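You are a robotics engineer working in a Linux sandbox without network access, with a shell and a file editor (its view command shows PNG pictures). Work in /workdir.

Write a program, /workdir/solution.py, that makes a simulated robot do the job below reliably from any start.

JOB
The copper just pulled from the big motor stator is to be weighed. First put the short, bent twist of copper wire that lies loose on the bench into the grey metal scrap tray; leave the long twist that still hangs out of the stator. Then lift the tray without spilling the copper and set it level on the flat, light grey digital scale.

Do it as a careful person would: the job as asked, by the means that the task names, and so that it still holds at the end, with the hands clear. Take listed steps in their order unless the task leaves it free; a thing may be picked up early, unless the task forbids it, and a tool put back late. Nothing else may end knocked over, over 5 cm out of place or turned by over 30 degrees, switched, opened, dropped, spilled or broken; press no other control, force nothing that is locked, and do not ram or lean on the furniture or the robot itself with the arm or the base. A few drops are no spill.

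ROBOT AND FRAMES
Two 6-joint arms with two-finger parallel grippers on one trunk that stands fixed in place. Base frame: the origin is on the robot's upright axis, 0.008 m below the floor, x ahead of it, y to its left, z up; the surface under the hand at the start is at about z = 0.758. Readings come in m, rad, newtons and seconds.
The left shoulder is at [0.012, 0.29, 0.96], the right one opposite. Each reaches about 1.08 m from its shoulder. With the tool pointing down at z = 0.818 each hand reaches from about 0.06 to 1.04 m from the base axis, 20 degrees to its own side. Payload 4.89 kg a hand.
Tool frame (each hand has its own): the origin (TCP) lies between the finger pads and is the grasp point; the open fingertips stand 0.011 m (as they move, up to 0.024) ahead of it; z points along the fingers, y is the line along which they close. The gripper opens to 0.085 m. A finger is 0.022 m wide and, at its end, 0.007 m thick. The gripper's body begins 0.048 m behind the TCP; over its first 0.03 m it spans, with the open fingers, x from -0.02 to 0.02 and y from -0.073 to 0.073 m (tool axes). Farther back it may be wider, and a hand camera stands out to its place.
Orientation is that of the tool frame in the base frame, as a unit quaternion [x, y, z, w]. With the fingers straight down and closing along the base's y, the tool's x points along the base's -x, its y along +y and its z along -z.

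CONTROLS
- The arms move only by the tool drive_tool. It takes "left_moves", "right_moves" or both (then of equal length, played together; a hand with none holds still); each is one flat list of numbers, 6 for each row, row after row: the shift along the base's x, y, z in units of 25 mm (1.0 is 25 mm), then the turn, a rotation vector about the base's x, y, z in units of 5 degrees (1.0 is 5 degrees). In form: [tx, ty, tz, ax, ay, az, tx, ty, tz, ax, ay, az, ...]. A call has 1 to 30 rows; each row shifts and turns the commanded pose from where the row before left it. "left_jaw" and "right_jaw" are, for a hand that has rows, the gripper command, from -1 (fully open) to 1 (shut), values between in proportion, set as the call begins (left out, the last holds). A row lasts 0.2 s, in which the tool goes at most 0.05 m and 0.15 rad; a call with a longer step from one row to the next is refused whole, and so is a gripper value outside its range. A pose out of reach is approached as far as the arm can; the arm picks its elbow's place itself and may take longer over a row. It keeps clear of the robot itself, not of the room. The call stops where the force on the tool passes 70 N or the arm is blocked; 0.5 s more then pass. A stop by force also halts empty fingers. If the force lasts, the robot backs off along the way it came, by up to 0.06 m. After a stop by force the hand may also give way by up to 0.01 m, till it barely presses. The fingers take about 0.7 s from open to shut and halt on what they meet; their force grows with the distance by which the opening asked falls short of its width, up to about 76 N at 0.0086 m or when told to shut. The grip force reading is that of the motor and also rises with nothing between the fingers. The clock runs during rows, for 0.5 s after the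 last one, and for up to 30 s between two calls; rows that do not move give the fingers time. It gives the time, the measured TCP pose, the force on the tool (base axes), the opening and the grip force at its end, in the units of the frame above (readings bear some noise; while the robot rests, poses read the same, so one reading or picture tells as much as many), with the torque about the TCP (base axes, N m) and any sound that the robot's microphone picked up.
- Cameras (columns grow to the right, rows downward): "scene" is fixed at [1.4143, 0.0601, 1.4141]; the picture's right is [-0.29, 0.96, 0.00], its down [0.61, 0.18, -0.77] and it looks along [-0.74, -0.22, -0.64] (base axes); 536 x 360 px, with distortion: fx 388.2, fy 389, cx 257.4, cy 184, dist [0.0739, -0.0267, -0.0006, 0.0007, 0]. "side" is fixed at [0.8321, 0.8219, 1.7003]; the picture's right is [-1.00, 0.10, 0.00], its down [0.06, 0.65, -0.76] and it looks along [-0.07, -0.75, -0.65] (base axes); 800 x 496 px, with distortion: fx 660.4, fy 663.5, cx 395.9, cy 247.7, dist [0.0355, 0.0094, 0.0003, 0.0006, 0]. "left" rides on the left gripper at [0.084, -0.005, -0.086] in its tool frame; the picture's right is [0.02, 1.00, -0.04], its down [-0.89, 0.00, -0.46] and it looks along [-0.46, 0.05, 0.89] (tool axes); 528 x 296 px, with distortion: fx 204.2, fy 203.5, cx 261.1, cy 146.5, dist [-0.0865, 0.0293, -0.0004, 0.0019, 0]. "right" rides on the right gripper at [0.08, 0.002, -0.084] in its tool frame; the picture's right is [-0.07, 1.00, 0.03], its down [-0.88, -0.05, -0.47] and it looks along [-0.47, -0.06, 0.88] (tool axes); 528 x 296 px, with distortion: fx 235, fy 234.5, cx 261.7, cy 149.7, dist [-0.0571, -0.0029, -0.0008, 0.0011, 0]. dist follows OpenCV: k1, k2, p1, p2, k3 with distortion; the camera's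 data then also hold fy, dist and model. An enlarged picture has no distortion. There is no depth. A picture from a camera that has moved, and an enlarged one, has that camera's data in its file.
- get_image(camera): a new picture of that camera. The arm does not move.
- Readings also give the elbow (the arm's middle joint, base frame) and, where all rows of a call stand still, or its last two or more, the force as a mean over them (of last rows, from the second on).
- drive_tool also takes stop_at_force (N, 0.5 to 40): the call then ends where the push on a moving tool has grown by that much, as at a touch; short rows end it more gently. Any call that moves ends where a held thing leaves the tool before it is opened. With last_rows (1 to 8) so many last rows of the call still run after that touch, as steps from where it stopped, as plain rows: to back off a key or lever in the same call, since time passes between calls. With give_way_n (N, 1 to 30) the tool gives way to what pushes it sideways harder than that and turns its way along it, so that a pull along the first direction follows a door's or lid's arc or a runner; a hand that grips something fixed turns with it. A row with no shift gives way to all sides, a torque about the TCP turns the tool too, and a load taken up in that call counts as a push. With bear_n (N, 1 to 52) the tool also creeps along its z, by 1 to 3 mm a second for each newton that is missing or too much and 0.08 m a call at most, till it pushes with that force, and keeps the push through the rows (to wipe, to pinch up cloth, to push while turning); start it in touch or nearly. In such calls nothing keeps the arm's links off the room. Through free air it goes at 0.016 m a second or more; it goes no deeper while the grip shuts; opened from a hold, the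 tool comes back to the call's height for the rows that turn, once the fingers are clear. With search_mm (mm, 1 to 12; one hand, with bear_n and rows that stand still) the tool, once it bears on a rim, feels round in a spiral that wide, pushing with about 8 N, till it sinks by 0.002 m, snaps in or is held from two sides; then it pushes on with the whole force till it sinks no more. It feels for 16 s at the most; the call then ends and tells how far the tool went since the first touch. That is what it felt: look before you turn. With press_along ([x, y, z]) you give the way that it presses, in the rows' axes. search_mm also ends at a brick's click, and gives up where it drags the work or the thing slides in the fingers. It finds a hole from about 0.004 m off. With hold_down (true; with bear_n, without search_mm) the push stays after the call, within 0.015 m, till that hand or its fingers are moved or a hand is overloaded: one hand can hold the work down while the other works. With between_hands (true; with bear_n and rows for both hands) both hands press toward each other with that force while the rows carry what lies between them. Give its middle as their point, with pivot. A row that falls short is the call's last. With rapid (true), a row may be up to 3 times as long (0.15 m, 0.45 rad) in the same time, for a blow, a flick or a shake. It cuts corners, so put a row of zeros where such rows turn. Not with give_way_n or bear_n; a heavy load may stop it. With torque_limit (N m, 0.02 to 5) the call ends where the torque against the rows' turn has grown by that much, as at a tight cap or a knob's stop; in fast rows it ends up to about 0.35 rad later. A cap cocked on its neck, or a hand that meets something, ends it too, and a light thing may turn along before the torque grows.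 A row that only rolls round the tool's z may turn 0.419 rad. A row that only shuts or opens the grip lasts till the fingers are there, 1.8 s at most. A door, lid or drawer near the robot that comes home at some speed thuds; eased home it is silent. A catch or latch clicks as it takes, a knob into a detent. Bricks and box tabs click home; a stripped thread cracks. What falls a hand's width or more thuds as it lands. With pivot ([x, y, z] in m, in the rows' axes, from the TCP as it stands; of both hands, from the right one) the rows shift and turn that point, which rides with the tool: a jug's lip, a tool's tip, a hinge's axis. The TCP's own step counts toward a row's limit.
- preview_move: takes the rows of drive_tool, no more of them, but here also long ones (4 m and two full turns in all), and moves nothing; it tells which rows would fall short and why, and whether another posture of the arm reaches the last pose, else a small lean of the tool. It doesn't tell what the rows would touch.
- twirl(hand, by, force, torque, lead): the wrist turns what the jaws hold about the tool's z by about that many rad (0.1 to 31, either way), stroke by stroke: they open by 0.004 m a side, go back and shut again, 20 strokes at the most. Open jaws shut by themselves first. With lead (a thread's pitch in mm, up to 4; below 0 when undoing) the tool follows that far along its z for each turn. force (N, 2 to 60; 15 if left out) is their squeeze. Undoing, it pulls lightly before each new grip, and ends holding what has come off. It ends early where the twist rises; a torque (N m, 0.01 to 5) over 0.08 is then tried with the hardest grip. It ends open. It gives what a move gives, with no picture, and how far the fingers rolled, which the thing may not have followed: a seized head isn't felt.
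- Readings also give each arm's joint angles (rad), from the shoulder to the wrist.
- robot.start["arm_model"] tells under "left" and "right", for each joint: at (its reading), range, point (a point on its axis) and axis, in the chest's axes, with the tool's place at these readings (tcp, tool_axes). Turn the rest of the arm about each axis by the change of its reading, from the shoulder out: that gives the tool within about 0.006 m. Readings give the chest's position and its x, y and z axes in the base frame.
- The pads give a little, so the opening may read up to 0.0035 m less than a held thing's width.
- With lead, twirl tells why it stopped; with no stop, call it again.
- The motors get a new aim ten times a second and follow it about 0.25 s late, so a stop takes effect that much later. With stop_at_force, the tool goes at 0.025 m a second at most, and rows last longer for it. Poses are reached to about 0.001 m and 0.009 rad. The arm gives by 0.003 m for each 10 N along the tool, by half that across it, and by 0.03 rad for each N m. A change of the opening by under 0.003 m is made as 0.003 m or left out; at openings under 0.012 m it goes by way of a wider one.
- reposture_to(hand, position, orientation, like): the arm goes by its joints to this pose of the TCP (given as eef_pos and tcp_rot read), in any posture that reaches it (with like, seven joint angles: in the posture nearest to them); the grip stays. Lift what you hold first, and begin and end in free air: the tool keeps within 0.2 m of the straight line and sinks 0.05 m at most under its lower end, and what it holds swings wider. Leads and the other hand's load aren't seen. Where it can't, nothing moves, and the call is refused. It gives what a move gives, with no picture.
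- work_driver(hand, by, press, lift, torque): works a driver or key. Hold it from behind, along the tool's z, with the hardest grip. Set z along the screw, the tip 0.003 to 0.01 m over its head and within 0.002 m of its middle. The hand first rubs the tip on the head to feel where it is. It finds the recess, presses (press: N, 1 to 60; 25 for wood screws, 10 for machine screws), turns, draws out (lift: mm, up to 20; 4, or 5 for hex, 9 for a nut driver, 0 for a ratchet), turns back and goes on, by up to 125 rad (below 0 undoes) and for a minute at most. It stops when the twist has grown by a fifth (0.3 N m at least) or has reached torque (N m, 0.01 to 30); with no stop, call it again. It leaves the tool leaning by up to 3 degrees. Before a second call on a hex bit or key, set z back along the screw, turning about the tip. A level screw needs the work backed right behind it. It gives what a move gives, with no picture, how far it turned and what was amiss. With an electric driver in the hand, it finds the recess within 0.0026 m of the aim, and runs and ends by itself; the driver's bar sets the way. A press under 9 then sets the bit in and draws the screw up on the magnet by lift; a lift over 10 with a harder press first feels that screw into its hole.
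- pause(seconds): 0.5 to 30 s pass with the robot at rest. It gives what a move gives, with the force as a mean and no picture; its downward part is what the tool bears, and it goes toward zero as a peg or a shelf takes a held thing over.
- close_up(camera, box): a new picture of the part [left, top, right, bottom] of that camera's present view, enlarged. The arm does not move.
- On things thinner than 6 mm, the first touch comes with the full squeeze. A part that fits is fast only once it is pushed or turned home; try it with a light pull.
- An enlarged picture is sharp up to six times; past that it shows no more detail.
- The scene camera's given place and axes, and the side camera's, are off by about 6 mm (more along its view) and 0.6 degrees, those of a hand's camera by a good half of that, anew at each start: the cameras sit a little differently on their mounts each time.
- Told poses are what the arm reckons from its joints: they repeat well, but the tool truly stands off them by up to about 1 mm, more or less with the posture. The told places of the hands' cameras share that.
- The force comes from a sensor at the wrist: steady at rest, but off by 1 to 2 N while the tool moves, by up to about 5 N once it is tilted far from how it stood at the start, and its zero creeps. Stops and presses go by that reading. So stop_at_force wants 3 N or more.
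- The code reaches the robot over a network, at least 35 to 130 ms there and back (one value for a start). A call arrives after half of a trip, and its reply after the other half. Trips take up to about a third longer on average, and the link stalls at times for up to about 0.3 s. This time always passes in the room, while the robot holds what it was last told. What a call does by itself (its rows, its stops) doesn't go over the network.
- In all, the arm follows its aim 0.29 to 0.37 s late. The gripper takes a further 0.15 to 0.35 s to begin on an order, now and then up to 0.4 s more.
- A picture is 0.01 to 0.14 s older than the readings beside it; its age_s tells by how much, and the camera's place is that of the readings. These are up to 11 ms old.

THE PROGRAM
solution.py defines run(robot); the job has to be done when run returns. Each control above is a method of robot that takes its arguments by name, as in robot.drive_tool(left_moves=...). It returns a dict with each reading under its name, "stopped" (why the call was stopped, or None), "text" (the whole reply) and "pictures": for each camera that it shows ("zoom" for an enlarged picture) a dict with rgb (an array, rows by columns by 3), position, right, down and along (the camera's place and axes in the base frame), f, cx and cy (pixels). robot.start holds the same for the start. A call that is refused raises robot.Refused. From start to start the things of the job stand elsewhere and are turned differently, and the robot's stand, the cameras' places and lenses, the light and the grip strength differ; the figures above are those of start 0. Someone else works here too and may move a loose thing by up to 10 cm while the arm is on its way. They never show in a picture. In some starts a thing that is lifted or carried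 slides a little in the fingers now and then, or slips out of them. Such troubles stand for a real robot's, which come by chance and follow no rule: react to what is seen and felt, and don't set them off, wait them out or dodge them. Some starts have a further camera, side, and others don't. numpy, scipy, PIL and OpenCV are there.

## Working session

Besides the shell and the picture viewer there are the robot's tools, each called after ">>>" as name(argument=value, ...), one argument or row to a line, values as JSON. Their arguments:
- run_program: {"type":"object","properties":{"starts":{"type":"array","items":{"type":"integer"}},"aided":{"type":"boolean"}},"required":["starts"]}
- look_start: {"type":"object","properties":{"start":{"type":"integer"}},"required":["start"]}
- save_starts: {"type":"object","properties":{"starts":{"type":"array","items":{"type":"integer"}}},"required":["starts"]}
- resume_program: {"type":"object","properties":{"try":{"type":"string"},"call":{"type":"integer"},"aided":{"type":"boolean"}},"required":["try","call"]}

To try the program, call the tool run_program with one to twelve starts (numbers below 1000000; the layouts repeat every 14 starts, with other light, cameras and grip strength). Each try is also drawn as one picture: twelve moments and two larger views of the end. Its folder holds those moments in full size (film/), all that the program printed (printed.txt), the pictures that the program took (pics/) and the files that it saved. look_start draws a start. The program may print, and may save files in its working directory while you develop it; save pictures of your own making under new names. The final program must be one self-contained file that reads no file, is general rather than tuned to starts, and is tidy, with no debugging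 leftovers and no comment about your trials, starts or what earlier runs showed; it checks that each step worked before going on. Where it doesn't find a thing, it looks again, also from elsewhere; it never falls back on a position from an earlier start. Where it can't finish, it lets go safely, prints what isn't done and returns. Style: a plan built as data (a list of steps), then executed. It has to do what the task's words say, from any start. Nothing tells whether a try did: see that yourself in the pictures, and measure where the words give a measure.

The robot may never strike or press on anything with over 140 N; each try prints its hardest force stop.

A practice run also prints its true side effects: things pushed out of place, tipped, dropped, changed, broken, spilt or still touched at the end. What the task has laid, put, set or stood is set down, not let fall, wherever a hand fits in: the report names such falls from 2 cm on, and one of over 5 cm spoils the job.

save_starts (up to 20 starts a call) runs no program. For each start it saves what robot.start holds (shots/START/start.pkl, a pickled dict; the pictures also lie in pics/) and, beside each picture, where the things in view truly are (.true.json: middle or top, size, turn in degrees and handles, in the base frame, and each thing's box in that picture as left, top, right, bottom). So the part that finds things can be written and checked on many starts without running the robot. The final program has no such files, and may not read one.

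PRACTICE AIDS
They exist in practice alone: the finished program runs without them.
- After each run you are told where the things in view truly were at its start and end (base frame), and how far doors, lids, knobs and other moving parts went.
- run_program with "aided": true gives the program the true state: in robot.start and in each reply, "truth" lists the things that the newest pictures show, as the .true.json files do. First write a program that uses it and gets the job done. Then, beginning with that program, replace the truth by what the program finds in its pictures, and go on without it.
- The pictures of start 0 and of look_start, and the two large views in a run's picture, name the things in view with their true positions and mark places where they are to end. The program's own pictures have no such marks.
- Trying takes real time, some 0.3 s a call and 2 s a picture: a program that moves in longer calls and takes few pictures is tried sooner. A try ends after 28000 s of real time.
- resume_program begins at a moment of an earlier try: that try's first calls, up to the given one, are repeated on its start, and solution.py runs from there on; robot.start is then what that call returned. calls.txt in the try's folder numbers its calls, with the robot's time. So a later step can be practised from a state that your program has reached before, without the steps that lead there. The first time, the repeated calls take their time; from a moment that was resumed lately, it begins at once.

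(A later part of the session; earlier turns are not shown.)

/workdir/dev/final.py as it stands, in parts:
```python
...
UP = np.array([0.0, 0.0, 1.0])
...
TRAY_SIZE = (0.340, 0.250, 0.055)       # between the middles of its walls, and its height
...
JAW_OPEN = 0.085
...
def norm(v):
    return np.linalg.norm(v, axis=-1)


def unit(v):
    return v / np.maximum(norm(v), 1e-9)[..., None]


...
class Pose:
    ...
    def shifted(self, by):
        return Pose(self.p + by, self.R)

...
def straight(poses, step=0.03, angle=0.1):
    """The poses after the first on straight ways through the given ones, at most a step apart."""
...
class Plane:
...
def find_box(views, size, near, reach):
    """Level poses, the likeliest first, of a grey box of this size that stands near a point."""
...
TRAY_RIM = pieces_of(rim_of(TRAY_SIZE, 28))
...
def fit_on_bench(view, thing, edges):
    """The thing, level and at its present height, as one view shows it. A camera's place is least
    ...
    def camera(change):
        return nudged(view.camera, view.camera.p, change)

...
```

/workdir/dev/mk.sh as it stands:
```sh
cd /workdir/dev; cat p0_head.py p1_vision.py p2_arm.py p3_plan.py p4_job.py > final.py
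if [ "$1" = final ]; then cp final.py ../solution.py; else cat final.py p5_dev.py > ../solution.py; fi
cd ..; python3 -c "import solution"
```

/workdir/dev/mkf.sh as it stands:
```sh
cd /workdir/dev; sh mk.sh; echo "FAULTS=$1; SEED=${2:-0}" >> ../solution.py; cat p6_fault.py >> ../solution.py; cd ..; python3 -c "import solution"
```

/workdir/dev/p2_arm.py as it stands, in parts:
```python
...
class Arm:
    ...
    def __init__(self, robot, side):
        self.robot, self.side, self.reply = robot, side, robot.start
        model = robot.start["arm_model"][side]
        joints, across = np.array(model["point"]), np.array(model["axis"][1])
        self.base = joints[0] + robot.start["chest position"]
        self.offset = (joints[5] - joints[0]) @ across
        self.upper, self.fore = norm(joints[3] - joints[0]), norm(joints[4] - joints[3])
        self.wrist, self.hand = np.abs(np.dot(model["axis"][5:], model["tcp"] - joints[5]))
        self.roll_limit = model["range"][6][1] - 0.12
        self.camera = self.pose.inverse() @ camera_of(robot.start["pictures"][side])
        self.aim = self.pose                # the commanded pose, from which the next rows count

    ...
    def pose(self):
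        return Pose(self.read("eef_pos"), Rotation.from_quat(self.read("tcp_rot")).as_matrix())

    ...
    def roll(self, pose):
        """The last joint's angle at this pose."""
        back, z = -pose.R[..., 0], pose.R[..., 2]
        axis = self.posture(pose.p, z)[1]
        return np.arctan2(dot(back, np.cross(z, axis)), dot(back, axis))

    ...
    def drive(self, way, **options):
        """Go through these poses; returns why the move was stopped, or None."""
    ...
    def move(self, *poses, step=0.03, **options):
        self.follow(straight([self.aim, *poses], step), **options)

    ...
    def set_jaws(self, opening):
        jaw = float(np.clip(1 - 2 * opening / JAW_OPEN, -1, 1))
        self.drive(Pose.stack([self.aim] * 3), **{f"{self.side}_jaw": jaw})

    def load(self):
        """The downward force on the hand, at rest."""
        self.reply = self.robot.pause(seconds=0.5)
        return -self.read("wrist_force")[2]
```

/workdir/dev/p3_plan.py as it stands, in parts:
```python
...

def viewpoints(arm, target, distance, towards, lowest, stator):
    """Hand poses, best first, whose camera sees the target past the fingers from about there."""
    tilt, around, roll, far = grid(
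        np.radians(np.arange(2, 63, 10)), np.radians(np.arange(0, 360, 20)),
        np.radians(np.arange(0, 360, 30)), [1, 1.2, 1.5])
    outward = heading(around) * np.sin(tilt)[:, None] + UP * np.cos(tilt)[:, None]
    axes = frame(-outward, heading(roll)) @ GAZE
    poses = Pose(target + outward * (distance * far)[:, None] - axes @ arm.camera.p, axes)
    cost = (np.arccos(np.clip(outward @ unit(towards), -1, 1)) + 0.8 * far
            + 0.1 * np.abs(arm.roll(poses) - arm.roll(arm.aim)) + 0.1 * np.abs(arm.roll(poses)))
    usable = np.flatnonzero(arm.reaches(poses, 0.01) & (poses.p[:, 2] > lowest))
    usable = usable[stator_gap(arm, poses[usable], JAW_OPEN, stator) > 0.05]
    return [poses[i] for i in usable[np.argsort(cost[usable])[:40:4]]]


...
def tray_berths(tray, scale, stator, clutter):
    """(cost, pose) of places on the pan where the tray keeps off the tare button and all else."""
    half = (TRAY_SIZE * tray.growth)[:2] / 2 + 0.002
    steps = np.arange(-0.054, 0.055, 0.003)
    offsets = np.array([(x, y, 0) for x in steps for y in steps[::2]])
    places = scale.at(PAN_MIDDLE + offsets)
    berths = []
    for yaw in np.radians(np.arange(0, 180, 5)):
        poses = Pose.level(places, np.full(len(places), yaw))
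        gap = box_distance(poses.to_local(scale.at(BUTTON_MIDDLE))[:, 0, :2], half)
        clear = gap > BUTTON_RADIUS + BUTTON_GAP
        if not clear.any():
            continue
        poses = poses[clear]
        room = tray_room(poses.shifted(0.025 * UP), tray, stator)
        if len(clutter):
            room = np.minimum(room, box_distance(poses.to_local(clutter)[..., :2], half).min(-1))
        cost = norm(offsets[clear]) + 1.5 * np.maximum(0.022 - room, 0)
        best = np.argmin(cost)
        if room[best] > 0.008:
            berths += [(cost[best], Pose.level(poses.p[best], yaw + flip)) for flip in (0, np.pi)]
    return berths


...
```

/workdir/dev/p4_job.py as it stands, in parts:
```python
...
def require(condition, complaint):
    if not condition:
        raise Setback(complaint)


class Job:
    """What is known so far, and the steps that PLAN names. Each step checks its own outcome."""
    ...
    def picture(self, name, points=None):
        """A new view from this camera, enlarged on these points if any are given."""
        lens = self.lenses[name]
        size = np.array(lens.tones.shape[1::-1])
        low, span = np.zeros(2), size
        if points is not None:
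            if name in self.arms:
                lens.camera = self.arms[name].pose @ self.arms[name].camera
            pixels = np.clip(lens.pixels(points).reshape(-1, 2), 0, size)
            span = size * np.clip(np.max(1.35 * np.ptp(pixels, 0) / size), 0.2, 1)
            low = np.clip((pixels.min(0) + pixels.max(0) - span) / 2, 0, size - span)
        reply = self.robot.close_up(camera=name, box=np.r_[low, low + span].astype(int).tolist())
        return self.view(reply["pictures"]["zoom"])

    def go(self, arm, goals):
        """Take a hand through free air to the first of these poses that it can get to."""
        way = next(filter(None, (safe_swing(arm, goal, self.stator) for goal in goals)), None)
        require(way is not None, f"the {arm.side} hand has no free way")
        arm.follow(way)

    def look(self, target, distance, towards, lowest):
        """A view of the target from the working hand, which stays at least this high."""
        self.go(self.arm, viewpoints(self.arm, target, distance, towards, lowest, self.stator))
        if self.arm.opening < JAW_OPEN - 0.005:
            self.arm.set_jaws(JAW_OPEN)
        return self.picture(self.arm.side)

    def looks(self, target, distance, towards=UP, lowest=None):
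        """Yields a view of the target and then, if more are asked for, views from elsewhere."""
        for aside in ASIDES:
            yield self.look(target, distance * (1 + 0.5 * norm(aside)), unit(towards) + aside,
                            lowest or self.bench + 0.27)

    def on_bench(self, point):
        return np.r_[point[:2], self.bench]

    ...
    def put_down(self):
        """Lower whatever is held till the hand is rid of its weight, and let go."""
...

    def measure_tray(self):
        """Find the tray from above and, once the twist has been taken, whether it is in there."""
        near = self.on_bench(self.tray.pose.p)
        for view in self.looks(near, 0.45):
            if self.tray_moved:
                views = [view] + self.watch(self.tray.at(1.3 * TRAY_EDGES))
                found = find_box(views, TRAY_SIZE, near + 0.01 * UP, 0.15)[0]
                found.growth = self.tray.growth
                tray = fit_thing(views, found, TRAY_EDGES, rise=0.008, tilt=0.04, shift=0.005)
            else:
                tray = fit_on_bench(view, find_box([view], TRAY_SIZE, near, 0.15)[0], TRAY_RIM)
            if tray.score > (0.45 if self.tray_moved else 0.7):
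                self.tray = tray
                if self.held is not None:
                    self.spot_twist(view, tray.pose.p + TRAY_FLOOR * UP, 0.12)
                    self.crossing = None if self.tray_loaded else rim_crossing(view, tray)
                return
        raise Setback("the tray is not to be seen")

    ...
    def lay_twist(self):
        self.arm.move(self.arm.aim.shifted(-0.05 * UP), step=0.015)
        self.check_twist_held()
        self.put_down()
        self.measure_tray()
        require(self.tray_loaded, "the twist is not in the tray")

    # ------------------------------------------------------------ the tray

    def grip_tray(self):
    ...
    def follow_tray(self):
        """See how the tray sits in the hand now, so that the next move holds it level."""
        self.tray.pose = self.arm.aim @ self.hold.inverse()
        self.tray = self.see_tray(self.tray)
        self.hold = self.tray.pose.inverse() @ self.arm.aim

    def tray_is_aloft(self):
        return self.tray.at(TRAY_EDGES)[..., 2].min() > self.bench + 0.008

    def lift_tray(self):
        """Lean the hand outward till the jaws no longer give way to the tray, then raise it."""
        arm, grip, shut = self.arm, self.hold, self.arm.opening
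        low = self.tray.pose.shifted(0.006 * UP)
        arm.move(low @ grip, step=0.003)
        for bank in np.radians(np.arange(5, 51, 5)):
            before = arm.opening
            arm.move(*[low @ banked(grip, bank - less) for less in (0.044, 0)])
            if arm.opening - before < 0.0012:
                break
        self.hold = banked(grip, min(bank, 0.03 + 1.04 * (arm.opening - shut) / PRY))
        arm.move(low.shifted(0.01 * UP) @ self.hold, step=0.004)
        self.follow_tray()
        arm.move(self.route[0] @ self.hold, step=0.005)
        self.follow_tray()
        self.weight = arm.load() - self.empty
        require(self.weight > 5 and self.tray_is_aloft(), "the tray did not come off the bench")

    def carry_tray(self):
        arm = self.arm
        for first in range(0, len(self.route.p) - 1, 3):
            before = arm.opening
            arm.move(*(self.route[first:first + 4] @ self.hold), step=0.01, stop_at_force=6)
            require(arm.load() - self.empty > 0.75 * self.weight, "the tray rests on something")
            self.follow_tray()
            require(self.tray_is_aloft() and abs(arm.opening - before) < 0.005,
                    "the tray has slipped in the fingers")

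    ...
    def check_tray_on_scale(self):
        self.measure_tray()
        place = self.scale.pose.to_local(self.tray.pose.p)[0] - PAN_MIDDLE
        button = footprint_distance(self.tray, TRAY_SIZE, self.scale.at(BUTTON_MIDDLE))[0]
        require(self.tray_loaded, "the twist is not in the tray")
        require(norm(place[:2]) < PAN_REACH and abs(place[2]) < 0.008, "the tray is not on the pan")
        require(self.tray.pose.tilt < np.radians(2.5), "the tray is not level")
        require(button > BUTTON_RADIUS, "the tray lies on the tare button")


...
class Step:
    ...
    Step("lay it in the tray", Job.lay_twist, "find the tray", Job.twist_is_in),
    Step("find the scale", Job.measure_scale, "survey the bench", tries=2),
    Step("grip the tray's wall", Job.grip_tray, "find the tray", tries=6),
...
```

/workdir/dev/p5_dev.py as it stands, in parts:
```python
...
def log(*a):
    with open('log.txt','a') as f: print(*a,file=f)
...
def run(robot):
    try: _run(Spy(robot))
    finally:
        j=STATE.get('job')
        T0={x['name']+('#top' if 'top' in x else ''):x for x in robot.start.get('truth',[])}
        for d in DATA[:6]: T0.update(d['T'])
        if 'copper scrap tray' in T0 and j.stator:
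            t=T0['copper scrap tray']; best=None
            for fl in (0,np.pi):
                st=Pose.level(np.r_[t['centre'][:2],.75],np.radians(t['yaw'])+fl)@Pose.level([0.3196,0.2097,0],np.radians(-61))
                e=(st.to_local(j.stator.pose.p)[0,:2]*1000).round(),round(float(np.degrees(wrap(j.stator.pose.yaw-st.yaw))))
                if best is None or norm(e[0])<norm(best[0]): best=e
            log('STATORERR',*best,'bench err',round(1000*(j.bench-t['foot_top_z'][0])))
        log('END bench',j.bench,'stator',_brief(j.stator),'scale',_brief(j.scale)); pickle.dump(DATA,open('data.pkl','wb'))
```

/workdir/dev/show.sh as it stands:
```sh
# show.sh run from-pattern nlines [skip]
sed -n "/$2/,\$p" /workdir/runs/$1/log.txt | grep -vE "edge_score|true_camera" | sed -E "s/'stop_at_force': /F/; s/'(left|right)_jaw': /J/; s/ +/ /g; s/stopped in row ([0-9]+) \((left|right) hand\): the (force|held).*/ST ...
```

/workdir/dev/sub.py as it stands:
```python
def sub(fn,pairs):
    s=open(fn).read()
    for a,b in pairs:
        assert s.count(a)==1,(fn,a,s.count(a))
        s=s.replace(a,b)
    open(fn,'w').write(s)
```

```bash
cd /workdir/dev; cat > /tmp/ed1.py <<'EOF'
import sys; sys.path.insert(0,'/workdir/dev')
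from sub import sub
sub('p2_arm.py',[("""        self.aim = self.pose                # the commanded""","""        self.camera_error = None            # how far the camera truly sits off that, in its axes
        self.aim = self.pose                # the commanded""")])
sub('p3_plan.py',[('''def viewpoints(arm, target, distance, towards, lowest, stator):
    """Hand poses, best first, whose camera sees the target past the fingers from about there."""
''','''def viewpoints(arm, target, distance, towards, lowest, stator, wanted_roll):
    """Hand poses, best first, whose camera sees the target past the fingers from about there."""
'''),
("""    cost = (np.arccos(np.clip(outward @ unit(towards), -1, 1)) + 0.8 * far
            + 0.1 * np.abs(arm.roll(poses) - arm.roll(arm.aim)) + 0.1 * np.abs(arm.roll(poses)))
""","""    rolls = (0, arm.roll(arm.aim)) if wanted_roll is None else (wanted_roll,) * 3
    cost = (np.arccos(np.clip(outward @ unit(towards), -1, 1)) + 0.8 * far
            + sum(0.1 * np.abs(arm.roll(poses) - roll) for roll in rolls))
"""),
("""    offsets = np.array([(x, y, 0) for x in steps for y in steps[::2]])
""","""    offsets = np.array([(x, y, 0) for x in steps for y in steps[::2] if np.hypot(x, y) < 0.055])
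""")])
sub('p4_job.py',[("""        return self.view(reply["pictures"]["zoom"])
""","""        view = self.view(reply["pictures"]["zoom"])
        if name in self.arms and self.arms[name].camera_error is not None:
            view.camera = view.camera.shifted(view.camera.R[:, :2] @ self.arms[name].camera_error)
        return view
"""),
('''    def look(self, target, distance, towards, lowest):
        """A view of the target from the working hand, which stays at least this high."""
        self.go(self.arm, viewpoints(self.arm, target, distance, towards, lowest, self.stator))
        if self.arm.opening < JAW_OPEN - 0.005:
            self.arm.set_jaws(JAW_OPEN)
        return self.picture(self.arm.side)
''','''    def look(self, target, distance, towards=UP, lowest=None, roll=None):
        """A view of the target from the working hand, which stays at least this high."""
        arm, lowest = self.arm, lowest or self.bench + 0.27
        self.go(arm, viewpoints(arm, target, distance, towards, lowest, self.stator, roll))
        if arm.opening < JAW_OPEN - 0.005:
            arm.set_jaws(JAW_OPEN)
        return self.picture(arm.side)
'''),
("""            yield self.look(target, distance * (1 + 0.5 * norm(aside)), unit(towards) + aside,
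                            lowest or self.bench + 0.27)
""","""            yield self.look(target, distance * (1 + norm(aside) / 2), unit(towards) + aside, lowest)
"""),
('''    def measure_tray(self):
        """Find the tray from above and, once the twist has been taken, whether it is in there."""
        near = self.on_bench(self.tray.pose.p)
''','''    def true_hand_camera(self, near):
        """See the tray with the hand rolled either way: its camera's error turns with the hand."""
        views = [self.look(near, 0.45, roll=roll) for roll in (-1.5, 1.5)]
        a, b = (fit_on_bench(view, find_box([view], TRAY_SIZE, near, 0.15)[0], TRAY_RIM)
                for view in views)
        swing = (views[0].camera.R - views[1].camera.R)[:2, :2]
        error = np.linalg.pinv(swing) @ (b.pose.p - a.pose.p)[:2]
        if min(a.score, b.score) > 0.7 and norm(error) < 0.015:
            self.arm.camera_error = error

    def measure_tray(self):
        """Find the tray from above and, once the twist has been taken, whether it is in there."""
        near = self.on_bench(self.tray.pose.p)
        if self.arm.camera_error is None and not self.tray_moved:
            self.true_hand_camera(near)
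'''),
("""            before = arm.opening
            arm.move(*(self.route[first:first + 4] @ self.hold), step=0.01, stop_at_force=6)
            require(arm.load() - self.empty > 0.75 * self.weight, "the tray rests on something")
            self.follow_tray()
            require(self.tray_is_aloft() and abs(arm.opening - before) < 0.005,
                    "the tray has slipped in the fingers")
""","""            require(any(self.carry_along(self.route[first:first + 4]) for _ in range(2)),
                    "the tray catches on something")
"""),
("""    def carry_tray(self):
        arm = self.arm
""",'''    def carry_along(self, stretch):
        """Carry the tray through these poses; returns whether it got there without a bump."""
        arm, before = self.arm, self.arm.opening
        bumped = arm.drive(straight([arm.aim, *(stretch @ self.hold)], 0.01, 0.06), stop_at_force=6)
        require(arm.load() - self.empty > 0.75 * self.weight, "the hand does not bear the tray")
        self.follow_tray()
        require(self.tray_is_aloft() and abs(arm.opening - before) < 0.005,
                "the tray has slipped in the fingers")
        return not bumped

    def carry_tray(self):
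''')])
EOF
python3 /tmp/ed1.py; sh show.sh 017_start101 "STEP lay it" 24 | cut -c1-230; sh show.sh 017_start111 "STEP find the scale" 16 | cut -c1-200
```

```text
STEP lay it in the tray
 44 t87 4 {} [0.6878 -0.6946 0.8761] lean16 w 0.0183 36.8 [0.0 -0.2 -1.4] 
 45 pause [0.2 -0.2 -1.3] [0.04 0.01 0.03] 0.0183 36.7
 46 t94 26 {F4} [0.688 -0.6947 0.7801] lean16 w 0.0183 37.1 [0.4 0.0 0.5] STOP26 force
 47 t96 3 {J0.1} [0.6879 -0.6946 0.7801] lean16 w 0.0382 0.1 [0.2 -0.2 0.6] 
 48 t99 12 {} [0.6878 -0.6945 0.9102] lean16 w 0.0382 0.1 [-0.6 0.4 0.2] 
 50 t102 10 {} [0.6814 -0.7935 1.0957] lean19 w 0.0382 0.0 [0.6 0.0 -0.4] 
 51 t104 3 {J-1.0} [0.6815 -0.7935 1.0956] lean19 w 0.085 0.1 [0.5 0.1 -0.5] 
 find_box [ 0.6895 -0.7496 0.7509] y0.0 t0.0 s0.81 ; [ 0.7335 -0.8216 0.7509] y92.0 t0.0 g1.000 s0.27 
 fit_thing [ 0.6918 -0.7479 0.7496] y0.8 t0.0 s0.91 ERR [ 1. -1. -2.] tt 0 low 0.751
 copper_in n=392 
STEP find the scale
SETBACK find the scale the hand has no free way
 53 pause [0.8 0.2 -0.8] [0.01 0.12 0.02] 0.085 0.1
STEP survey the bench
 58 t111 14 {} [0.3397 -0.6092 1.2731] lean12 w 0.085 0.0 [0.4 -1.1 0.5] 
 find_box [ 0.6908 -0.7522 0.75 ] y0.0 t0.0 s0.54 ; [ 0.9148 -1.3082 0.75 ] y176.0 t0.0 g1.000 s0.28 
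 find_box [ 0.1948 -0.7242 0.75 ] y168.0 t0.0 s0.67 ; [ 0.6148 -0.7442 0.75 ] y92.0 t0.0 g1.000 s0.37 
STEP find the stator
 61 t119 14 {} [0.1606 -0.6794 1.2576] lean46 w 0.085 0.1 [0.0 -1.2 -0.8] 
 find_stator [ 0.3595 -0.9465 0.75 ] y110.0 t0.0 s1.14 
 64 t127 27 {} [0.5616 -0.6916 1.2411] lean46 w 0.085 0.1 [0.7 -0.1 1.7] 
 67 t134 27 {} [0.0288 -0.8716 1.2301] lean54 w 0.085 0.0 [-0.5 -1.7 -0.9] 
 find_stator [ 0.3595 -0.959 0.75 ] y114.6 t0.0 s0.78 
STEP find the scale
 52 t89 20 {} [0.7259 0.2255 1.0711] lean17 w 0.0853 0.0 [0.6 0.9 0.1] 
 find_box [0.6953 0.2246 0.7414] y80.0 t0.0 s0.85 ; [0.6713 0.1406 0.7414] y72.0 t0.0 g1.000 s0.14 
 fit_thing [0.6961 0.2191 0.7416] y80.6 t0.0 s0.60 
 55 t94 12 {} [0.7416 0.419 1.1272] lean40 w 0.0853 0.0 [2.1 0.6 3.4] 
 find_box [0.6913 0.2286 0.7414] y80.0 t0.0 s0.91 ; [0.4473 0.2726 0.7414] y88.0 t0.0 g1.000 s0.24 
 fit_thing [0.6922 0.2225 0.7415] y80.5 t0.0 s0.53 
 58 t97 7 {} [0.6066 0.3525 1.1488] lean23 w 0.0853 0.1 [1.2 0.3 1.9] 
 find_box [0.6913 0.2286 0.7414] y80.0 t0.0 s0.91 ; [0.7033 0.4286 0.7414] y4.0 t0.0 g1.000 s0.08 
 fit_thing [0.6861 0.2322 0.7416] y80.8 t0.0 s0.53 
 61 t102 16 {} [0.6067 -0.0067 1.0996] lean43 w 0.0853 0.0 [-1.2 0.7 -3.0] 
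 find_box [0.6953 0.2206 0.7414] y80.0 t0.0 s0.98 ; [0.3873 0.4286 0.7414] y80.0 t0.0 g1.000 s0.04 
 fit_thing [0.6971 0.212 0.7424] y80.5 t0.0 s0.70 
SETBACK find the scale the scale is not to be seen
 63 pause [-1.1 0.6 -3.3] [0.26 -0.05 -0.06] 0.0853 0.0
STEP survey the bench
```

```bash
cd /workdir/dev; cat > /tmp/ed2.py <<'EOF'
import sys; sys.path.insert(0,'/workdir/dev')
from sub import sub
sub('p2_arm.py',[("self.camera_error = None            # how far","self.camera_error = np.zeros(2)     # how far")])
sub('p4_job.py',[("        if name in self.arms and self.arms[name].camera_error is not None:\n","        if name in self.arms:\n"),
("""    def true_hand_camera(self, near):
        \"\"\"See the tray with the hand rolled either way: its camera's error turns with the hand.\"\"\"
""","""    def true_hand_camera(self):
        \"\"\"See the tray with the hand rolled either way: its camera's error turns with the hand.\"\"\"
        near = self.on_bench(self.tray.pose.p)
"""),
("            self.arm.camera_error = error\n","            self.arm.camera_error += error\n"),
("""        if self.arm.camera_error is None and not self.tray_moved:
            self.true_hand_camera(near)
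""",""),
("""        self.put_down()
        self.measure_tray()
        require(self.tray_loaded, "the twist is not in the tray")
""","""        self.put_down()

    def check_twist_in_tray(self):
        self.measure_tray()
        require(self.tray_loaded, "the twist is not in the tray")
"""),
("""        self.measure_tray()
        place = self""","""        self.check_twist_in_tray()
        place = self"""),
("""        require(self.tray_loaded, "the twist is not in the tray")
        require(norm(place""","""        require(norm(place"""),
("""    Step("find the scale",""","""    Step("true the hand's camera", Job.true_hand_camera, "find the tray", Job.twist_is_in),
    Step("see the twist in the tray", Job.check_twist_in_tray, "find the tray", Job.twist_is_in),
    Step("find the scale",""")])
sub('p6_fault.py',[("PLAN[9]","PLAN[11]")])
sub('p5_dev.py',[("log('END bench',","log('CAMERR',[a.camera_error for a in j.arms.values()]); log('END bench',")])
EOF
python3 /tmp/ed2.py; sh mk.sh; awk 'length>100' final.py
```

```text
(no output)
```

>>> run_program(
  starts=[101,111,115,116,102,121],
  aided=true,
)

```text
start 101: the program ran to its end; ended at 305 s after 191 calls; force stops 0; side effects: none; picture: runs/020_start101/film.png
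truly, at the start (base frame, m): pulled copper coil middle [0.444, -0.882, 0.76]; copper scrap tray top [0.69, -0.746, 0.753], turned -180.0 degrees; copper scrap tray middle [0.69, -0.746, 0.779], turned -180.0 degrees; scrap scale pan top [0.208, -0.718, 0.769], turned -104.0 degrees; scrap scale middle [0.19, -0.713, 0.76], turned -104.0 degrees; scrap scale tare button middle [0.093, -0.745, 0.77], slid to -0.0 (shut 0.0, open 0.002); steel bar middle [0.336, -0.84, 0.756], turned -102.0 degrees
truly, at the end (base frame, m): pulled copper coil middle [0.271, -0.698, 0.781]; copper scrap tray top [0.256, -0.712, 0.771], turned 130.0 degrees; copper scrap tray middle [0.256, -0.712, 0.797], turned 130.0 degrees; scrap scale pan top [0.208, -0.718, 0.769], turned -104.0 degrees
truly, parts that move: scrap scale tare button slides from 0 (shut) to 2 (open) mm: -0 at the start, -0 to -0 on the way, -0 at the end; press lever turns from 0 (shut) to 100 (open) degrees: -0 at the start, -0 to -0 on the way, -0 at the end
lift the tray level: the tray did not come off the bench
Done: the twist is in the tray, and the tray is level on the scale.

start 111: the program ran to its end; ended at 205 s after 142 calls; force stops 0; side effects: none; picture: runs/020_start111/film.png
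truly, at the start (base frame, m): pulled copper coil middle [0.853, 0.457, 0.749]; copper scrap tray top [0.714, 0.701, 0.743], turned -89.0 degrees; copper scrap tray middle [0.714, 0.701, 0.768], turned -89.0 degrees; scrap scale pan top [0.693, 0.239, 0.759], turned -9.0 degrees; press lever middle [0.676, -0.12, 0.92], turned to -0.0 degrees (shut 0.0, open 100.0); press ram middle [0.661, -0.218, 0.842], slid to -0.0 (shut 0.0, open 0.038); scrap scale tare button middle [0.731, 0.128, 0.76], slid to -0.0 (shut 0.0, open 0.002); bolt and nut middle [0.728, -0.077, 0.749], turned -115.0 degrees; flat screwdriver middle [0.813, 0.126, 0.752], turned 65.0 degrees; bolt and nut middle [0.766, -0.085, 0.749], turned -110.0 degrees; scrap scale middle [0.69, 0.222, 0.75], turned -9.0 degrees; rubber sealing ring middle [0.795, -0.033, 0.743], turned -89.0 degrees; bolt and nut middle [0.801, -0.096, 0.749], turned -106.0 degrees; marker pen middle [0.799, -0.137, 0.748], turned -173.0 degrees; terminal block middle [0.852, -0.081, 0.755], turned -131.0 degrees
truly, at the end (base frame, m): pulled copper coil middle [0.678, 0.284, 0.77]; copper scrap tray top [0.68, 0.267, 0.761], turned -165.0 degrees; copper scrap tray middle [0.68, 0.267, 0.786], turned -165.0 degrees; scrap scale pan top [0.693, 0.239, 0.759], turned -9.0 degrees
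truly, parts that move: press lever turns from 0 (shut) to 100 (open) degrees: -0 at the start, -0 to -0 on the way, -0 at the end; press ram slides from 0 (shut) to 38 (open) mm: -0 at the start, -0 to -0 on the way, -0 at the end; scrap scale tare button slides from 0 (shut) to 2 (open) mm: -0 at the start, -0 to -0 on the way, -0 at the end
Done: the twist is in the tray, and the tray is level on the scale.

start 115: the program ran to its end; ended at 962 s after 693 calls; force stops 7, the hardest at 113 N; side effects: none; picture: runs/020_start115/film.png
truly, at the start (base frame, m): pulled copper coil middle [0.444, -0.881, 0.76]; copper scrap tray top [0.69, -0.746, 0.753], turned -180.0 degrees; copper scrap tray middle [0.69, -0.746, 0.779], turned -180.0 degrees; scrap scale pan top [0.208, -0.718, 0.769], turned -104.0 degrees; scrap scale middle [0.19, -0.713, 0.76], turned -104.0 degrees
truly, at the end (base frame, m): pulled copper coil middle [0.254, -0.739, 0.781]; copper scrap tray top [0.266, -0.732, 0.771], turned -73.0 degrees; copper scrap tray middle [0.266, -0.732, 0.797], turned -73.0 degrees; scrap scale pan top [0.208, -0.717, 0.769], turned -105.0 degrees; scrap scale tare button middle [0.093, -0.744, 0.77], slid to -0.0 (shut 0.0, open 0.002); scrap scale middle [0.19, -0.713, 0.76], turned -105.0 degrees; flat screwdriver middle [0.114, -0.836, 0.763], turned -26.0 degrees; rubber sealing ring middle [-0.044, -0.816, 0.754], turned -180.0 degrees; steel bar middle [0.337, -0.84, 0.756], turned -102.0 degrees; bolt and nut middle [-0.087, -0.749, 0.759], turned 154.0 degrees; press lever middle [-0.13, -0.696, 0.93], turned to -0.0 degrees (shut 0.0, open 100.0); half drawn copper coil middle [0.282, -0.99, 0.787]; hex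 nut middle [-0.06, -0.907, 0.755], turned -163.0 degrees; bolt and nut middle [-0.108, -0.821, 0.759], turned 164.0 degrees; terminal block middle [-0.093, -0.873, 0.765], turned 138.0 degrees; small ball bearing middle [-0.073, -0.95, 0.758], turned -180.0 degrees
truly, parts that move: press lever turns from 0 (shut) to 100 (open) degrees: -0 at the start, -0 to 0.1 on the way, -0 at the end; scrap scale tare button slides from 0 (shut) to 2 (open) mm: -0 at the start, -0 to -0 on the way, -0 at the end; press ram slides from 0 (shut) to 38 (open) mm: -0 at the start, -0 to -0 on the way, 0 at the end
carry it over the scale: the hand does not bear the tray
carry it over the scale: the hand does not bear the tray
lift the tray level: the right hand did not get there (stopped in row 5 (right hand): the held thing left the tool; the commanded pose is now the measured one)
carry it over the scale: the hand does not bear the tray
lift the tray level: the right hand did not get there (stopped in row 2 (right hand): the force on the tool passed its limit at 70 N (the readings are from after the stop); the commanded pose is now the measured one)
lift the tray level: the right hand did not get there (stopped in row 2 (right hand): the force on the tool passed its limit at 70 N (the readings are from after the stop); the commanded pose is now the measured one)
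lift the tray level: the right hand did not get there (stopped in row 2 (right hand): the force on the tool passed its limit at 70 N (the readings are from after the stop); the commanded pose is now the measured one)
lift the tray level: the right hand did not get there (stopped in row 2 (right hand): the force on the tool passed its limit at 95 N (the readings are from after the stop); the commanded pose is now the measured one)
lift the tray level: the right hand did not get there (stopped in row 2 (right hand): the force on the tool passed its limit at 70 N (the readings are from after the stop); the commanded pose is now the measured one)
lift the tray level: the tray did not come off the bench
carry it over the scale: the hand does not bear the tray
carry it over the scale: the tray catches on something
lift the tray level: the right hand did not get there (it fell short)
Not done: lift the tray level; carry it over the scale; set it down; see it level on the scale; take the hand away

start 116: the program ran to its end; ended at 212 s after 144 calls; force stops 0; side effects: none; picture: runs/020_start116/film.png
truly, at the start (base frame, m): pulled copper coil middle [0.913, -0.199, 0.753]; copper scrap tray top [0.969, 0.076, 0.747], turned -130.0 degrees; copper scrap tray middle [0.969, 0.076, 0.772], turned -130.0 degrees; scrap scale pan top [0.648, -0.266, 0.763], turned -46.0 degrees; scrap scale middle [0.635, -0.279, 0.754], turned -46.0 degrees; scrap scale tare button middle [0.612, -0.378, 0.764], slid to -0.0 (shut 0.0, open 0.002); press lever middle [0.399, -0.516, 0.924], turned to -0.0 degrees (shut 0.0, open 100.0); flat screwdriver middle [0.664, -0.421, 0.757], turned 24.0 degrees; steel bar middle [0.811, -0.254, 0.75], turned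 -52.0 degrees; half drawn copper coil middle [0.89, -0.393, 0.78]; 21 mm shim ring middle [0.657, -0.526, 0.746], turned -163.0 degrees; rubber sealing ring middle [0.547, -0.529, 0.748], turned -130.0 degrees; bolt and nut middle [0.467, -0.518, 0.763], turned -6.0 degrees
truly, at the end (base frame, m): pulled copper coil middle [0.601, -0.201, 0.774]; copper scrap tray top [0.648, -0.234, 0.765], turned 165.0 degrees; copper scrap tray middle [0.648, -0.234, 0.79], turned 165.0 degrees; scrap scale pan top [0.648, -0.266, 0.763], turned -46.0 degrees; press lever middle [0.399, -0.516, 0.924], turned to -0.0 degrees (shut 0.0, open 100.0)
truly, parts that move: scrap scale tare button slides from 0 (shut) to 2 (open) mm: -0 at the start, -0 to -0 on the way, -0 at the end; press lever turns from 0 (shut) to 100 (open) degrees: -0 at the start, -0 to -0 on the way, -0 at the end
Done: the twist is in the tray, and the tray is level on the scale.

start 102: the program ran to its end; ended at 216 s after 149 calls; force stops 0; side effects: none; picture: runs/020_start102/film.png
truly, at the start (base frame, m): pulled copper coil middle [0.913, -0.199, 0.753]; copper scrap tray top [0.969, 0.076, 0.747], turned -130.0 degrees; copper scrap tray middle [0.969, 0.076, 0.772], turned -130.0 degrees; scrap scale pan top [0.648, -0.266, 0.763], turned -46.0 degrees; press lever middle [0.399, -0.516, 0.924], turned to -0.0 degrees (shut 0.0, open 100.0); scrap scale tare button middle [0.612, -0.378, 0.764], slid to -0.0 (shut 0.0, open 0.002); flat screwdriver middle [0.664, -0.421, 0.757], turned 24.0 degrees; scrap scale middle [0.635, -0.279, 0.754], turned -46.0 degrees; bolt and nut middle [0.467, -0.518, 0.763], turned -6.0 degrees; rubber sealing ring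 middle [0.547, -0.529, 0.748], turned -130.0 degrees; press ram middle [0.324, -0.579, 0.847], slid to -0.0 (shut 0.0, open 0.038); bolt and nut middle [0.49, -0.548, 0.753], turned -151.0 degrees; bolt and nut middle [0.509, -0.58, 0.753], turned -147.0 degrees; 21 mm shim ring middle [0.657, -0.526, 0.746], turned -163.0 degrees; terminal block middle [0.556, -0.596, 0.766], turned -172.0 degrees; marker pen middle [0.481, -0.61, 0.752], turned 146.0 degrees
truly, at the end (base frame, m): pulled copper coil middle [0.607, -0.215, 0.774]; copper scrap tray top [0.655, -0.236, 0.765], turned 170.0 degrees; copper scrap tray middle [0.655, -0.236, 0.79], turned 170.0 degrees; scrap scale pan top [0.648, -0.266, 0.763], turned -46.0 degrees; press lever middle [0.399, -0.516, 0.924], turned to -0.0 degrees (shut 0.0, open 100.0)
truly, parts that move: press lever turns from 0 (shut) to 100 (open) degrees: -0 at the start, -0 to -0 on the way, -0 at the end; scrap scale tare button slides from 0 (shut) to 2 (open) mm: -0 at the start, -0 to -0 on the way, -0 at the end; press ram slides from 0 (shut) to 38 (open) mm: -0 at the start, -0 to -0 on the way, -0 at the end
Done: the twist is in the tray, and the tray is level on the scale.

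start 121: the program ran to its end; ended at 204 s after 142 calls; force stops 0; side effects: none; picture: runs/020_start121/film.png
truly, at the start (base frame, m): pulled copper coil middle [0.844, 0.47, 0.767]; copper scrap tray top [0.699, 0.71, 0.761], turned -87.0 degrees; copper scrap tray middle [0.699, 0.71, 0.786], turned -87.0 degrees; scrap scale pan top [0.675, 0.244, 0.776], turned 8.0 degrees; press lever middle [0.682, -0.111, 0.937], turned to -0.0 degrees (shut 0.0, open 100.0); press ram middle [0.669, -0.209, 0.86], slid to -0.0 (shut 0.0, open 0.038); scrap scale tare button middle [0.745, 0.149, 0.777], slid to -0.0 (shut 0.0, open 0.002); bolt and nut middle [0.733, -0.067, 0.766], turned -114.0 degrees; scrap scale middle [0.678, 0.226, 0.767], turned 8.0 degrees; flat screwdriver middle [0.812, 0.138, 0.77], turned 66.0 degrees; bolt and nut middle [0.771, -0.073, 0.766], turned -109.0 degrees; rubber sealing ring middle [0.799, -0.021, 0.761], turned -87.0 degrees; bolt and nut middle [0.806, -0.084, 0.766], turned -104.0 degrees; marker pen middle [0.805, -0.125, 0.766], turned -172.0 degrees; 21 mm shim ring middle [0.868, 0.03, 0.76], turned 82.0 degrees; terminal block middle [0.857, -0.068, 0.772], turned -129.0 degrees
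truly, at the end (base frame, m): pulled copper coil middle [0.636, 0.283, 0.788]; copper scrap tray top [0.654, 0.267, 0.779], turned -135.0 degrees; copper scrap tray middle [0.654, 0.267, 0.804], turned -135.0 degrees; scrap scale pan top [0.675, 0.244, 0.776], turned 8.0 degrees
truly, parts that move: press lever turns from 0 (shut) to 100 (open) degrees: -0 at the start, -0 to -0 on the way, -0 at the end; press ram slides from 0 (shut) to 38 (open) mm: -0 at the start, -0 to -0 on the way, -0 at the end; scrap scale tare button slides from 0 (shut) to 2 (open) mm: -0 at the start, -0 to -0 on the way, -0 at the end
Done: the twist is in the tray, and the tray is level on the scale.
```

```bash
cd /workdir/dev; python3 stats.py 020 | sed -E 's/sv .* tr /tr /' | cut -c1-150; grep CAMERR ../runs/020_*/log.txt; sh show.sh 020_start115 "STEP true the" 110 | cut -c1-150
```

```text
101 G33 tr 0.72 tw 0.84 0.77 ov 0.53 sc 0.89 ooo trk 0.76 0.76 0.76 0.69 cu - 0.90 e [2 2 2] t 4 btn 11 off 48 pv 0 ['lift the tray level the tray did
102 G84 tr 0.89 tw 0.83 0.75 ov 0.56 sc 0.89 ooo trk 0.79 0.79 0.76 0.70 cu - 0.90 e [5 7 5] t 1 btn 12 off 31 pv 0 
111 G56 tr 0.92 tw 0.88 0.79 ov 0.53 sc 0.91 ooo trk 0.76 0.81 0.78 0.72 cu - 0.90 e [4 2 9] t 1 btn 12 off 31 pv 0 
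115 G17 tr 0.51 tw 0.86 0.73 ov 0.50 sc 0.38 ooo trk 0.61 0.73 0.74 - cu - - e [ 9 20  3] t 5 btn 23 off 54 pv 0 ['carry it over the scale the hand do
116 G41 tr 0.91 tw 0.86 0.80 ov 0.54 sc 0.90 ooo trk 0.80 0.80 0.78 0.73 cu - 0.90 e [9 4 5] t 1 btn 13 off 32 pv 0 
121 G62 tr 0.91 tw 0.88 0.89 ov 0.67 sc 0.89 ooo trk 0.82 0.77 0.76 0.75 cu - 0.92 e [2 3 8] t 2 btn 13 off 31 pv 0 
../runs/020_start101/log.txt:CAMERR [array([0., 0.]), array([-0.0014,  0.0008])]
../runs/020_start102/log.txt:CAMERR [array([0., 0.]), array([0.0049, 0.0008])]
../runs/020_start111/log.txt:CAMERR [array([-0.0028, -0.0014]), array([0., 0.])]
../runs/020_start115/log.txt:CAMERR [array([0., 0.]), array([0.0041, 0.0092])]
../runs/020_start116/log.txt:CAMERR [array([0., 0.]), array([-0.0022,  0.0033])]
../runs/020_start121/log.txt:CAMERR [array([-0.0001,  0.0021]), array([0., 0.])]
STEP true the hand's camera
 52 t109 18 {} [0.7077 -0.6898 1.096] lean21 w 0.038 0.0 [-0.7 0.2 -0.4] 
 53 t110 3 {J-1.0} [0.7078 -0.6898 1.0959] lean21 w 0.0852 0.1 [-0.8 0.3 -0.3] 
 56 t118 30 {} [0.715 -0.7518 1.0983] lean9 w 0.0852 0.0 [0.5 -0.2 0.1] 
 find_box [ 0.6892 -0.7534 0.7508] y0.0 t0.0 s0.64 ; [ 0.7292 -0.8214 0.7508] y92.0 t0.0 g1.000 s0.22 
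 fit_thing [ 0.6887 -0.7558 0.7508] y0.2 t0.0 s0.91 ERR [ -1. -10. -1.] tt 0 low 0.751
 find_box [ 0.6892 -0.7374 0.7508] y0.0 t0.0 s0.67 ; [ 0.7292 -0.8014 0.7508] y92.0 t0.0 g1.000 s0.23 
 fit_thing [ 0.6919 -0.7362 0.7508] y0.2 t0.0 s0.91 ERR [ 2. 10. -1.] tt 0 low 0.751
STEP see the twist in the tray
 59 t122 8 {} [0.6918 -0.7921 1.0976] lean18 w 0.0852 0.1 [0.7 -0.9 0.5] 
 find_box [ 0.6892 -0.7454 0.7508] y0.0 t0.0 s0.70 ; [ 0.7052 -0.8214 0.7508] y88.0 t0.0 g1.000 s0.26 
 fit_thing [ 0.69 -0.7462 0.7508] y0.2 t0.0 s0.92 ERR [-0. -0. -1.] tt 0 low 0.751
 find_twist [ 0.679 -0.7422 0.7538] y-59.5 t0.0 s0.92 
STEP find the scale
 62 t130 30 {} [0.2542 -0.7664 1.1981] lean18 w 0.0852 0.0 [1.0 -0.4 0.1] 
 63 t133 9 {} [0.178 -0.7459 1.0677] lean18 w 0.0852 0.0 [0.7 -0.3 0.0] 
 find_box [ 0.1859 -0.7174 0.7508] y164.0 t0.0 s0.77 ; [ 0.2259 -0.7254 0.7508] y164.0 t0.0 g1.000 s0.47 
 fit_thing [ 0.1901 -0.7128 0.7508] y165.3 t0.0 s0.90 
 find_clutter n=131 
STEP grip the tray's wall
 69 t145 30 {} [0.6587 -0.6323 0.8637] lean1 w 0.0852 0.2 [0.3 0.0 0.0] 
 70 t146 1 {} [0.6861 -0.6216 0.8572] lean0 w 0.0852 0.1 [0.0 0.7 0.2] 
 71 t148 3 {J0.15} [0.6861 -0.6215 0.8571] lean0 w 0.036 0.1 [0.2 0.1 0.5] 
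 fit_thing [ 0.6897 -0.7466 0.751 ] y0.1 t0.2 s0.74 ERR [-0. -0. -1.] tt 0 low 0.751
 75 t150 1 {} [0.688 -0.6214 0.8428] lean0 w 0.036 0.1 [0.0 0.8 0.2] 
 76 t152 7 {F6.0} [0.688 -0.6216 0.8127] lean0 w 0.036 0.1 [0.3 -0.3 0.0] 
 77 t154 3 {J0.53} [0.688 -0.6216 0.8127] lean0 w 0.0196 0.0 [0.5 -0.6 0.5] 
 78 t159 27 {F4.0} [0.6882 -0.622 0.7775] lean0 w 0.02 0.1 [-0.5 0.4 0.5] STOP20 force
 79 t160 1 {} [0.6873 -0.6215 0.7787] lean0 w 0.02 0.0 [0.3 0.6 0.1] 
 80 pause [-0.2 0.4 0.2] [-0.04 -0.04 0.0] 0.02 0.0
 81 t163 3 {J1.0} [0.6874 -0.6213 0.7788] lean0 w 0.0029 17.0 [0.4 0.8 0.0] 
 82 pause [-0.3 0.7 0.0] [0.09 -0.13 -0.05] 0.0029 16.7
STEP lift the tray level
 83 t165 3 {} [0.6871 -0.6215 0.7823] lean0 w 0.0029 17.1 [0.6 -1.0 -6.9] 
 84 t167 2 {} [0.6872 -0.6212 0.782] lean4 w 0.0052 19.4 [-0.2 0.8 -9.1] 
 85 t168 2 {} [0.6881 -0.6205 0.7823] lean8 w 0.0088 20.6 [-1.7 2.2 -9.1] 
 86 t169 2 {} [0.6878 -0.6202 0.7821] lean13 w 0.0133 17.6 [-1.8 2.3 -8.6] 
 87 t170 2 {} [0.6874 -0.6204 0.7836] lean19 w 0.0172 17.0 [-2.3 3.3 -9.0] 
 88 t171 2 {} [0.6875 -0.6202 0.7833] lean23 w 0.0204 17.8 [-0.1 0.8 -10.7] 
 89 t173 2 {} [0.688 -0.62 0.7844] lean28 w 0.0244 17.7 [-0.4 0.6 -10.1] 
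 90 t174 2 {} [0.6876 -0.6195 0.7851] lean33 w 0.0283 19.3 [0.5 0.1 -10.4] 
 91 t175 2 {} [0.688 -0.6176 0.7855] lean38 w 0.03 20.8 [0.2 1.2 -11.6] 
 92 t176 2 {} [0.688 -0.6175 0.7865] lean42 w 0.03 20.7 [0.4 2.0 -11.9] 
 93 t179 3 {} [0.6878 -0.6178 0.7987] lean39 w 0.03 20.6 [0.0 1.3 -12.0] 
 fit_thing [ 0.6898 -0.7463 0.7713] y0.0 t1.6 s0.73 ERR [-0. -1. -0.] tt 2 low 0.766
 97 t182 5 {} [0.6873 -0.6184 0.8218] lean38 w 0.03 20.1 [0.8 1.0 -12.5] 
 fit_thing [ 0.69 -0.7466 0.7914] y0.3 t0.9 s0.76 ERR [ 0. -0. -0.] tt 1 low 0.789
 101 pause [0.8 0.9 -12.4] [1.4 0.08 -0.09] 0.03 20.6
STEP carry it over the scale
 102 t190 16 {F6} [0.5595 -0.6105 0.8229] lean37 w 0.03 20.4 [0.6 0.7 -12.2] 
 103 pause [1.2 1.2 -11.7] [1.13 1.01 -0.16] 0.03 20.5
 fit_thing [ 0.6367 -0.7115 0.7911] y36.2 t0.3 s0.74 ERR [-0. 0. -0.] tt 0 low 0.79
 107 t196 13 {F6} [0.4849 -0.6323 0.8271] lean38 w 0.0 16.9 [-1.2 -0.9 6.1] STOP11 force
 108 pause [-2.9 0.2 6.7] [-0.01 0.09 -0.11] 0.0 17.3
SETBACK carry it over the scale the hand does not bear the tray
 109 pause [-3.1 0.1 6.2] [-0.03 0.03 -0.1] 0.0 16.7
 110 t201 8 {} [0.4849 -0.631 0.9066] lean37 w 0.0 17.1 [1.3 1.3 -1.3] 
STEP find the tray
 112 t205 16 {} [0.6777 -0.746 1.0939] lean19 w 0.0 17.2 [0.0 -0.4 0.2] 
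 113 t208 3 {J-1.0} [0.6777 -0.7455 1.0933] lean19 w 0.0852 0.1 [-0.2 -0.5 0.0] 
 find_box [ 0.6007 -0.6835 0.7608] y64.0 t0.0 s0.46 ; [ 0.6287 -0.6235 0.7608] y64.0 t0.0 g1.000 s0.18 
 fit_thing [ 0.6047 -0.6933 0.7516] y62.5 t0.3 s0.68 ERR [-0. 1. 0.] tt 0 low 0.751
 find_twist [ 0.5927 -0.6993 0.7546] y1.5 t0.0 s0.93 
STEP find the scale
 119 t218 30 {} [0.1976 -0.6899 1.1027] lean16 w 0.0852 0.0 [1.1 0.4 0.1] 
 120 t221 8 {} [0.1624 -0.7503 1.0643] lean19 w 0.0852 0.0 [0.2 -0.5 0.0] 
 find_box [ 0.1861 -0.7168 0.7508] y164.0 t0.0 s0.78 ; [ 0.2261 -0.7248 0.7508] y164.0 t0.0 g1.000 s0.46 
 fit_thing [ 0.1906 -0.7121 0.7508] y165.5 t0.0 s0.90 
 find_clutter n=150 
STEP grip the tray's wall
 123 t229 19 {} [0.4928 -0.637 0.8556] lean1 w 0.0852 0.0 [-0.3 0.2 0.5] 
 124 t231 3 {J0.15} [0.4928 -0.6367 0.8556] lean1 w 0.036 0.0 [0.0 0.5 0.4] 
 fit_thing [ 0.6051 -0.6939 0.7513] y62.4 t0.2 s0.80 ERR [ 0. 0. -0.] tt 0 low 0.751
 128 t233 1 {} [0.4934 -0.6379 0.8436] lean0 w 0.036 0.1 [0.0 -0.3 1.0] 
 129 t235 7 {F6.0} [0.4928 -0.6375 0.814] lean0 w 0.036 0.0 [0.5 0.3 0.5] 
 130 t237 3 {J0.53} [0.4936 -0.6381 0.8139] lean0 w 0.02 0.1 [0.0 0.0 0.6] 
 131 t242 27 {F4.0} [0.4936 -0.6377 0.7778] lean0 w 0.02 0.1 [0.3 0.4 0.9] STOP20 force
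 132 t243 1 {} [0.4933 -0.6376 0.779] lean0 w 0.02 0.2 [0.2 0.4 0.0] 
 133 pause [0.0 0.5 0.1] [-0.07 -0.01 0.01] 0.02 0.1
 134 t246 3 {J1.0} [0.4933 -0.6376 0.779] lean0 w 0.0029 16.7 [0.1 0.6 0.1] 
 135 pause [-0.4 1.0 0.1] [-0.07 0.0 0.09] 0.0029 17.2
STEP lift the tray level
 136 t248 3 {} [0.4935 -0.6378 0.7824] lean0 w 0.0029 17.1 [-0.2 -0.3 -6.6] 
 137 t249 2 {} [0.4926 -0.6375 0.782] lean4 w 0.0052 19.9 [0.8 -0.7 -9.5] 
 138 t250 2 {} [0.4926 -0.6376 0.782] lean8 w 0.0085 20.2 [-0.2 1.2 -9.0] 
 139 t252 2 {} [0.4925 -0.6374 0.7822] lean13 w 0.0133 17.7 [0.4 1.5 -9.1] 
 140 t253 2 {} [0.4926 -0.6371 0.7835] lean18 w 0.0172 17.2 [0.3 -0.1 -9.6] 
 141 t254 2 {} [0.4914 -0.6367 0.7834] lean23 w 0.0204 17.4 [0.4 0.8 -10.6] 
 142 t255 2 {} [0.4913 -0.6372 0.7843] lean28 w 0.0248 17.5 [0.7 1.3 -10.5] 
 143 t256 2 {} [0.4905 -0.6368 0.7849] lean33 w 0.0279 19.3 [0.9 1.5 -10.3] 
 144 t257 2 {} [0.4898 -0.6357 0.7856] lean37 w 0.03 20.8 [1.5 1.4 -12.0] 
 145 t258 2 {} [0.4879 -0.6351 0.7859] lean42 w 0.0304 21.0 [1.1 1.8 -11.5] 
 146 t260 3 {} [0.4883 -0.6346 0.7977] lean39 w 0.0304 20.4 [1.6 1.5 -11.9] 
 fit_thing [ 0.6036 -0.6921 0.77 ] y62.6 t1.8 s0.80 ERR [-0. 1. -2.] tt 2 low 0.765
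 150 t264 5 {} [0.4912 -0.6378 0.8231] lean38 w 0.0304 20.7 [1.4 1.8 -12.4] 
 fit_thing [ 0.606 -0.6951 0.7933] y62.5 t1.2 s0.81 ERR [ 1. 0. -0.] tt 1 low 0.79
 154 pause [1.5 2.0 -12.7] [0.46 1.42 -0.26] 0.0304 20.8
STEP carry it over the scale
 155 t269 8 {F6} [0.4325 -0.6444 0.8235] lean37 w 0.0304 20.7 [0.8 1.0 -12.2] 
 156 pause [1.4 0.7 -12.3] [0.21 1.58 -0.11] 0.0304 20.8
 fit_thing [ 0.5582 -0.6663 0.7905] y79.5 t0.7 s0.76 ERR [ 1. -0. -0.] tt 1 low 0.788
 160 t274 7 {F6} [0.394 -0.6546 0.8273] lean38 w 0.0 16.1 [-1.7 0.6 12.0] STOP7 force
 161 pause [-1.2 -0.6 10.5] [-0.01 0.1 -0.14] 0.0 16.8
SETBACK carry it over the scale the hand does not bear the tray
 162 pause [-1.3 -0.6 10.4] [-0.01 0.1 -0.13] 0.0 16.9
 163 t280 8 {} [0.3933 -0.6545 0.9056] lean37 w 0.0 16.3 [0.9 0.9 -0.1] 
STEP find the tray
 165 t284 10 {} [0.5805 -0.7157 1.0929] lean19 w 0.0 16.6 [0.2 -0.9 0.3] 
 166 t287 3 {J-1.0} [0.58 -0.7168 1.0918] lean19 w 0.0852 0.2 [0.0 -0.3 0.4] 
 find_box [ 0.5262 -0.6463 0.7608] y96.0 t0.0 s0.51 ; [ 0.5222 -0.5543 0.7608] y92.0 t0.0 g1.000 s0.27 
```

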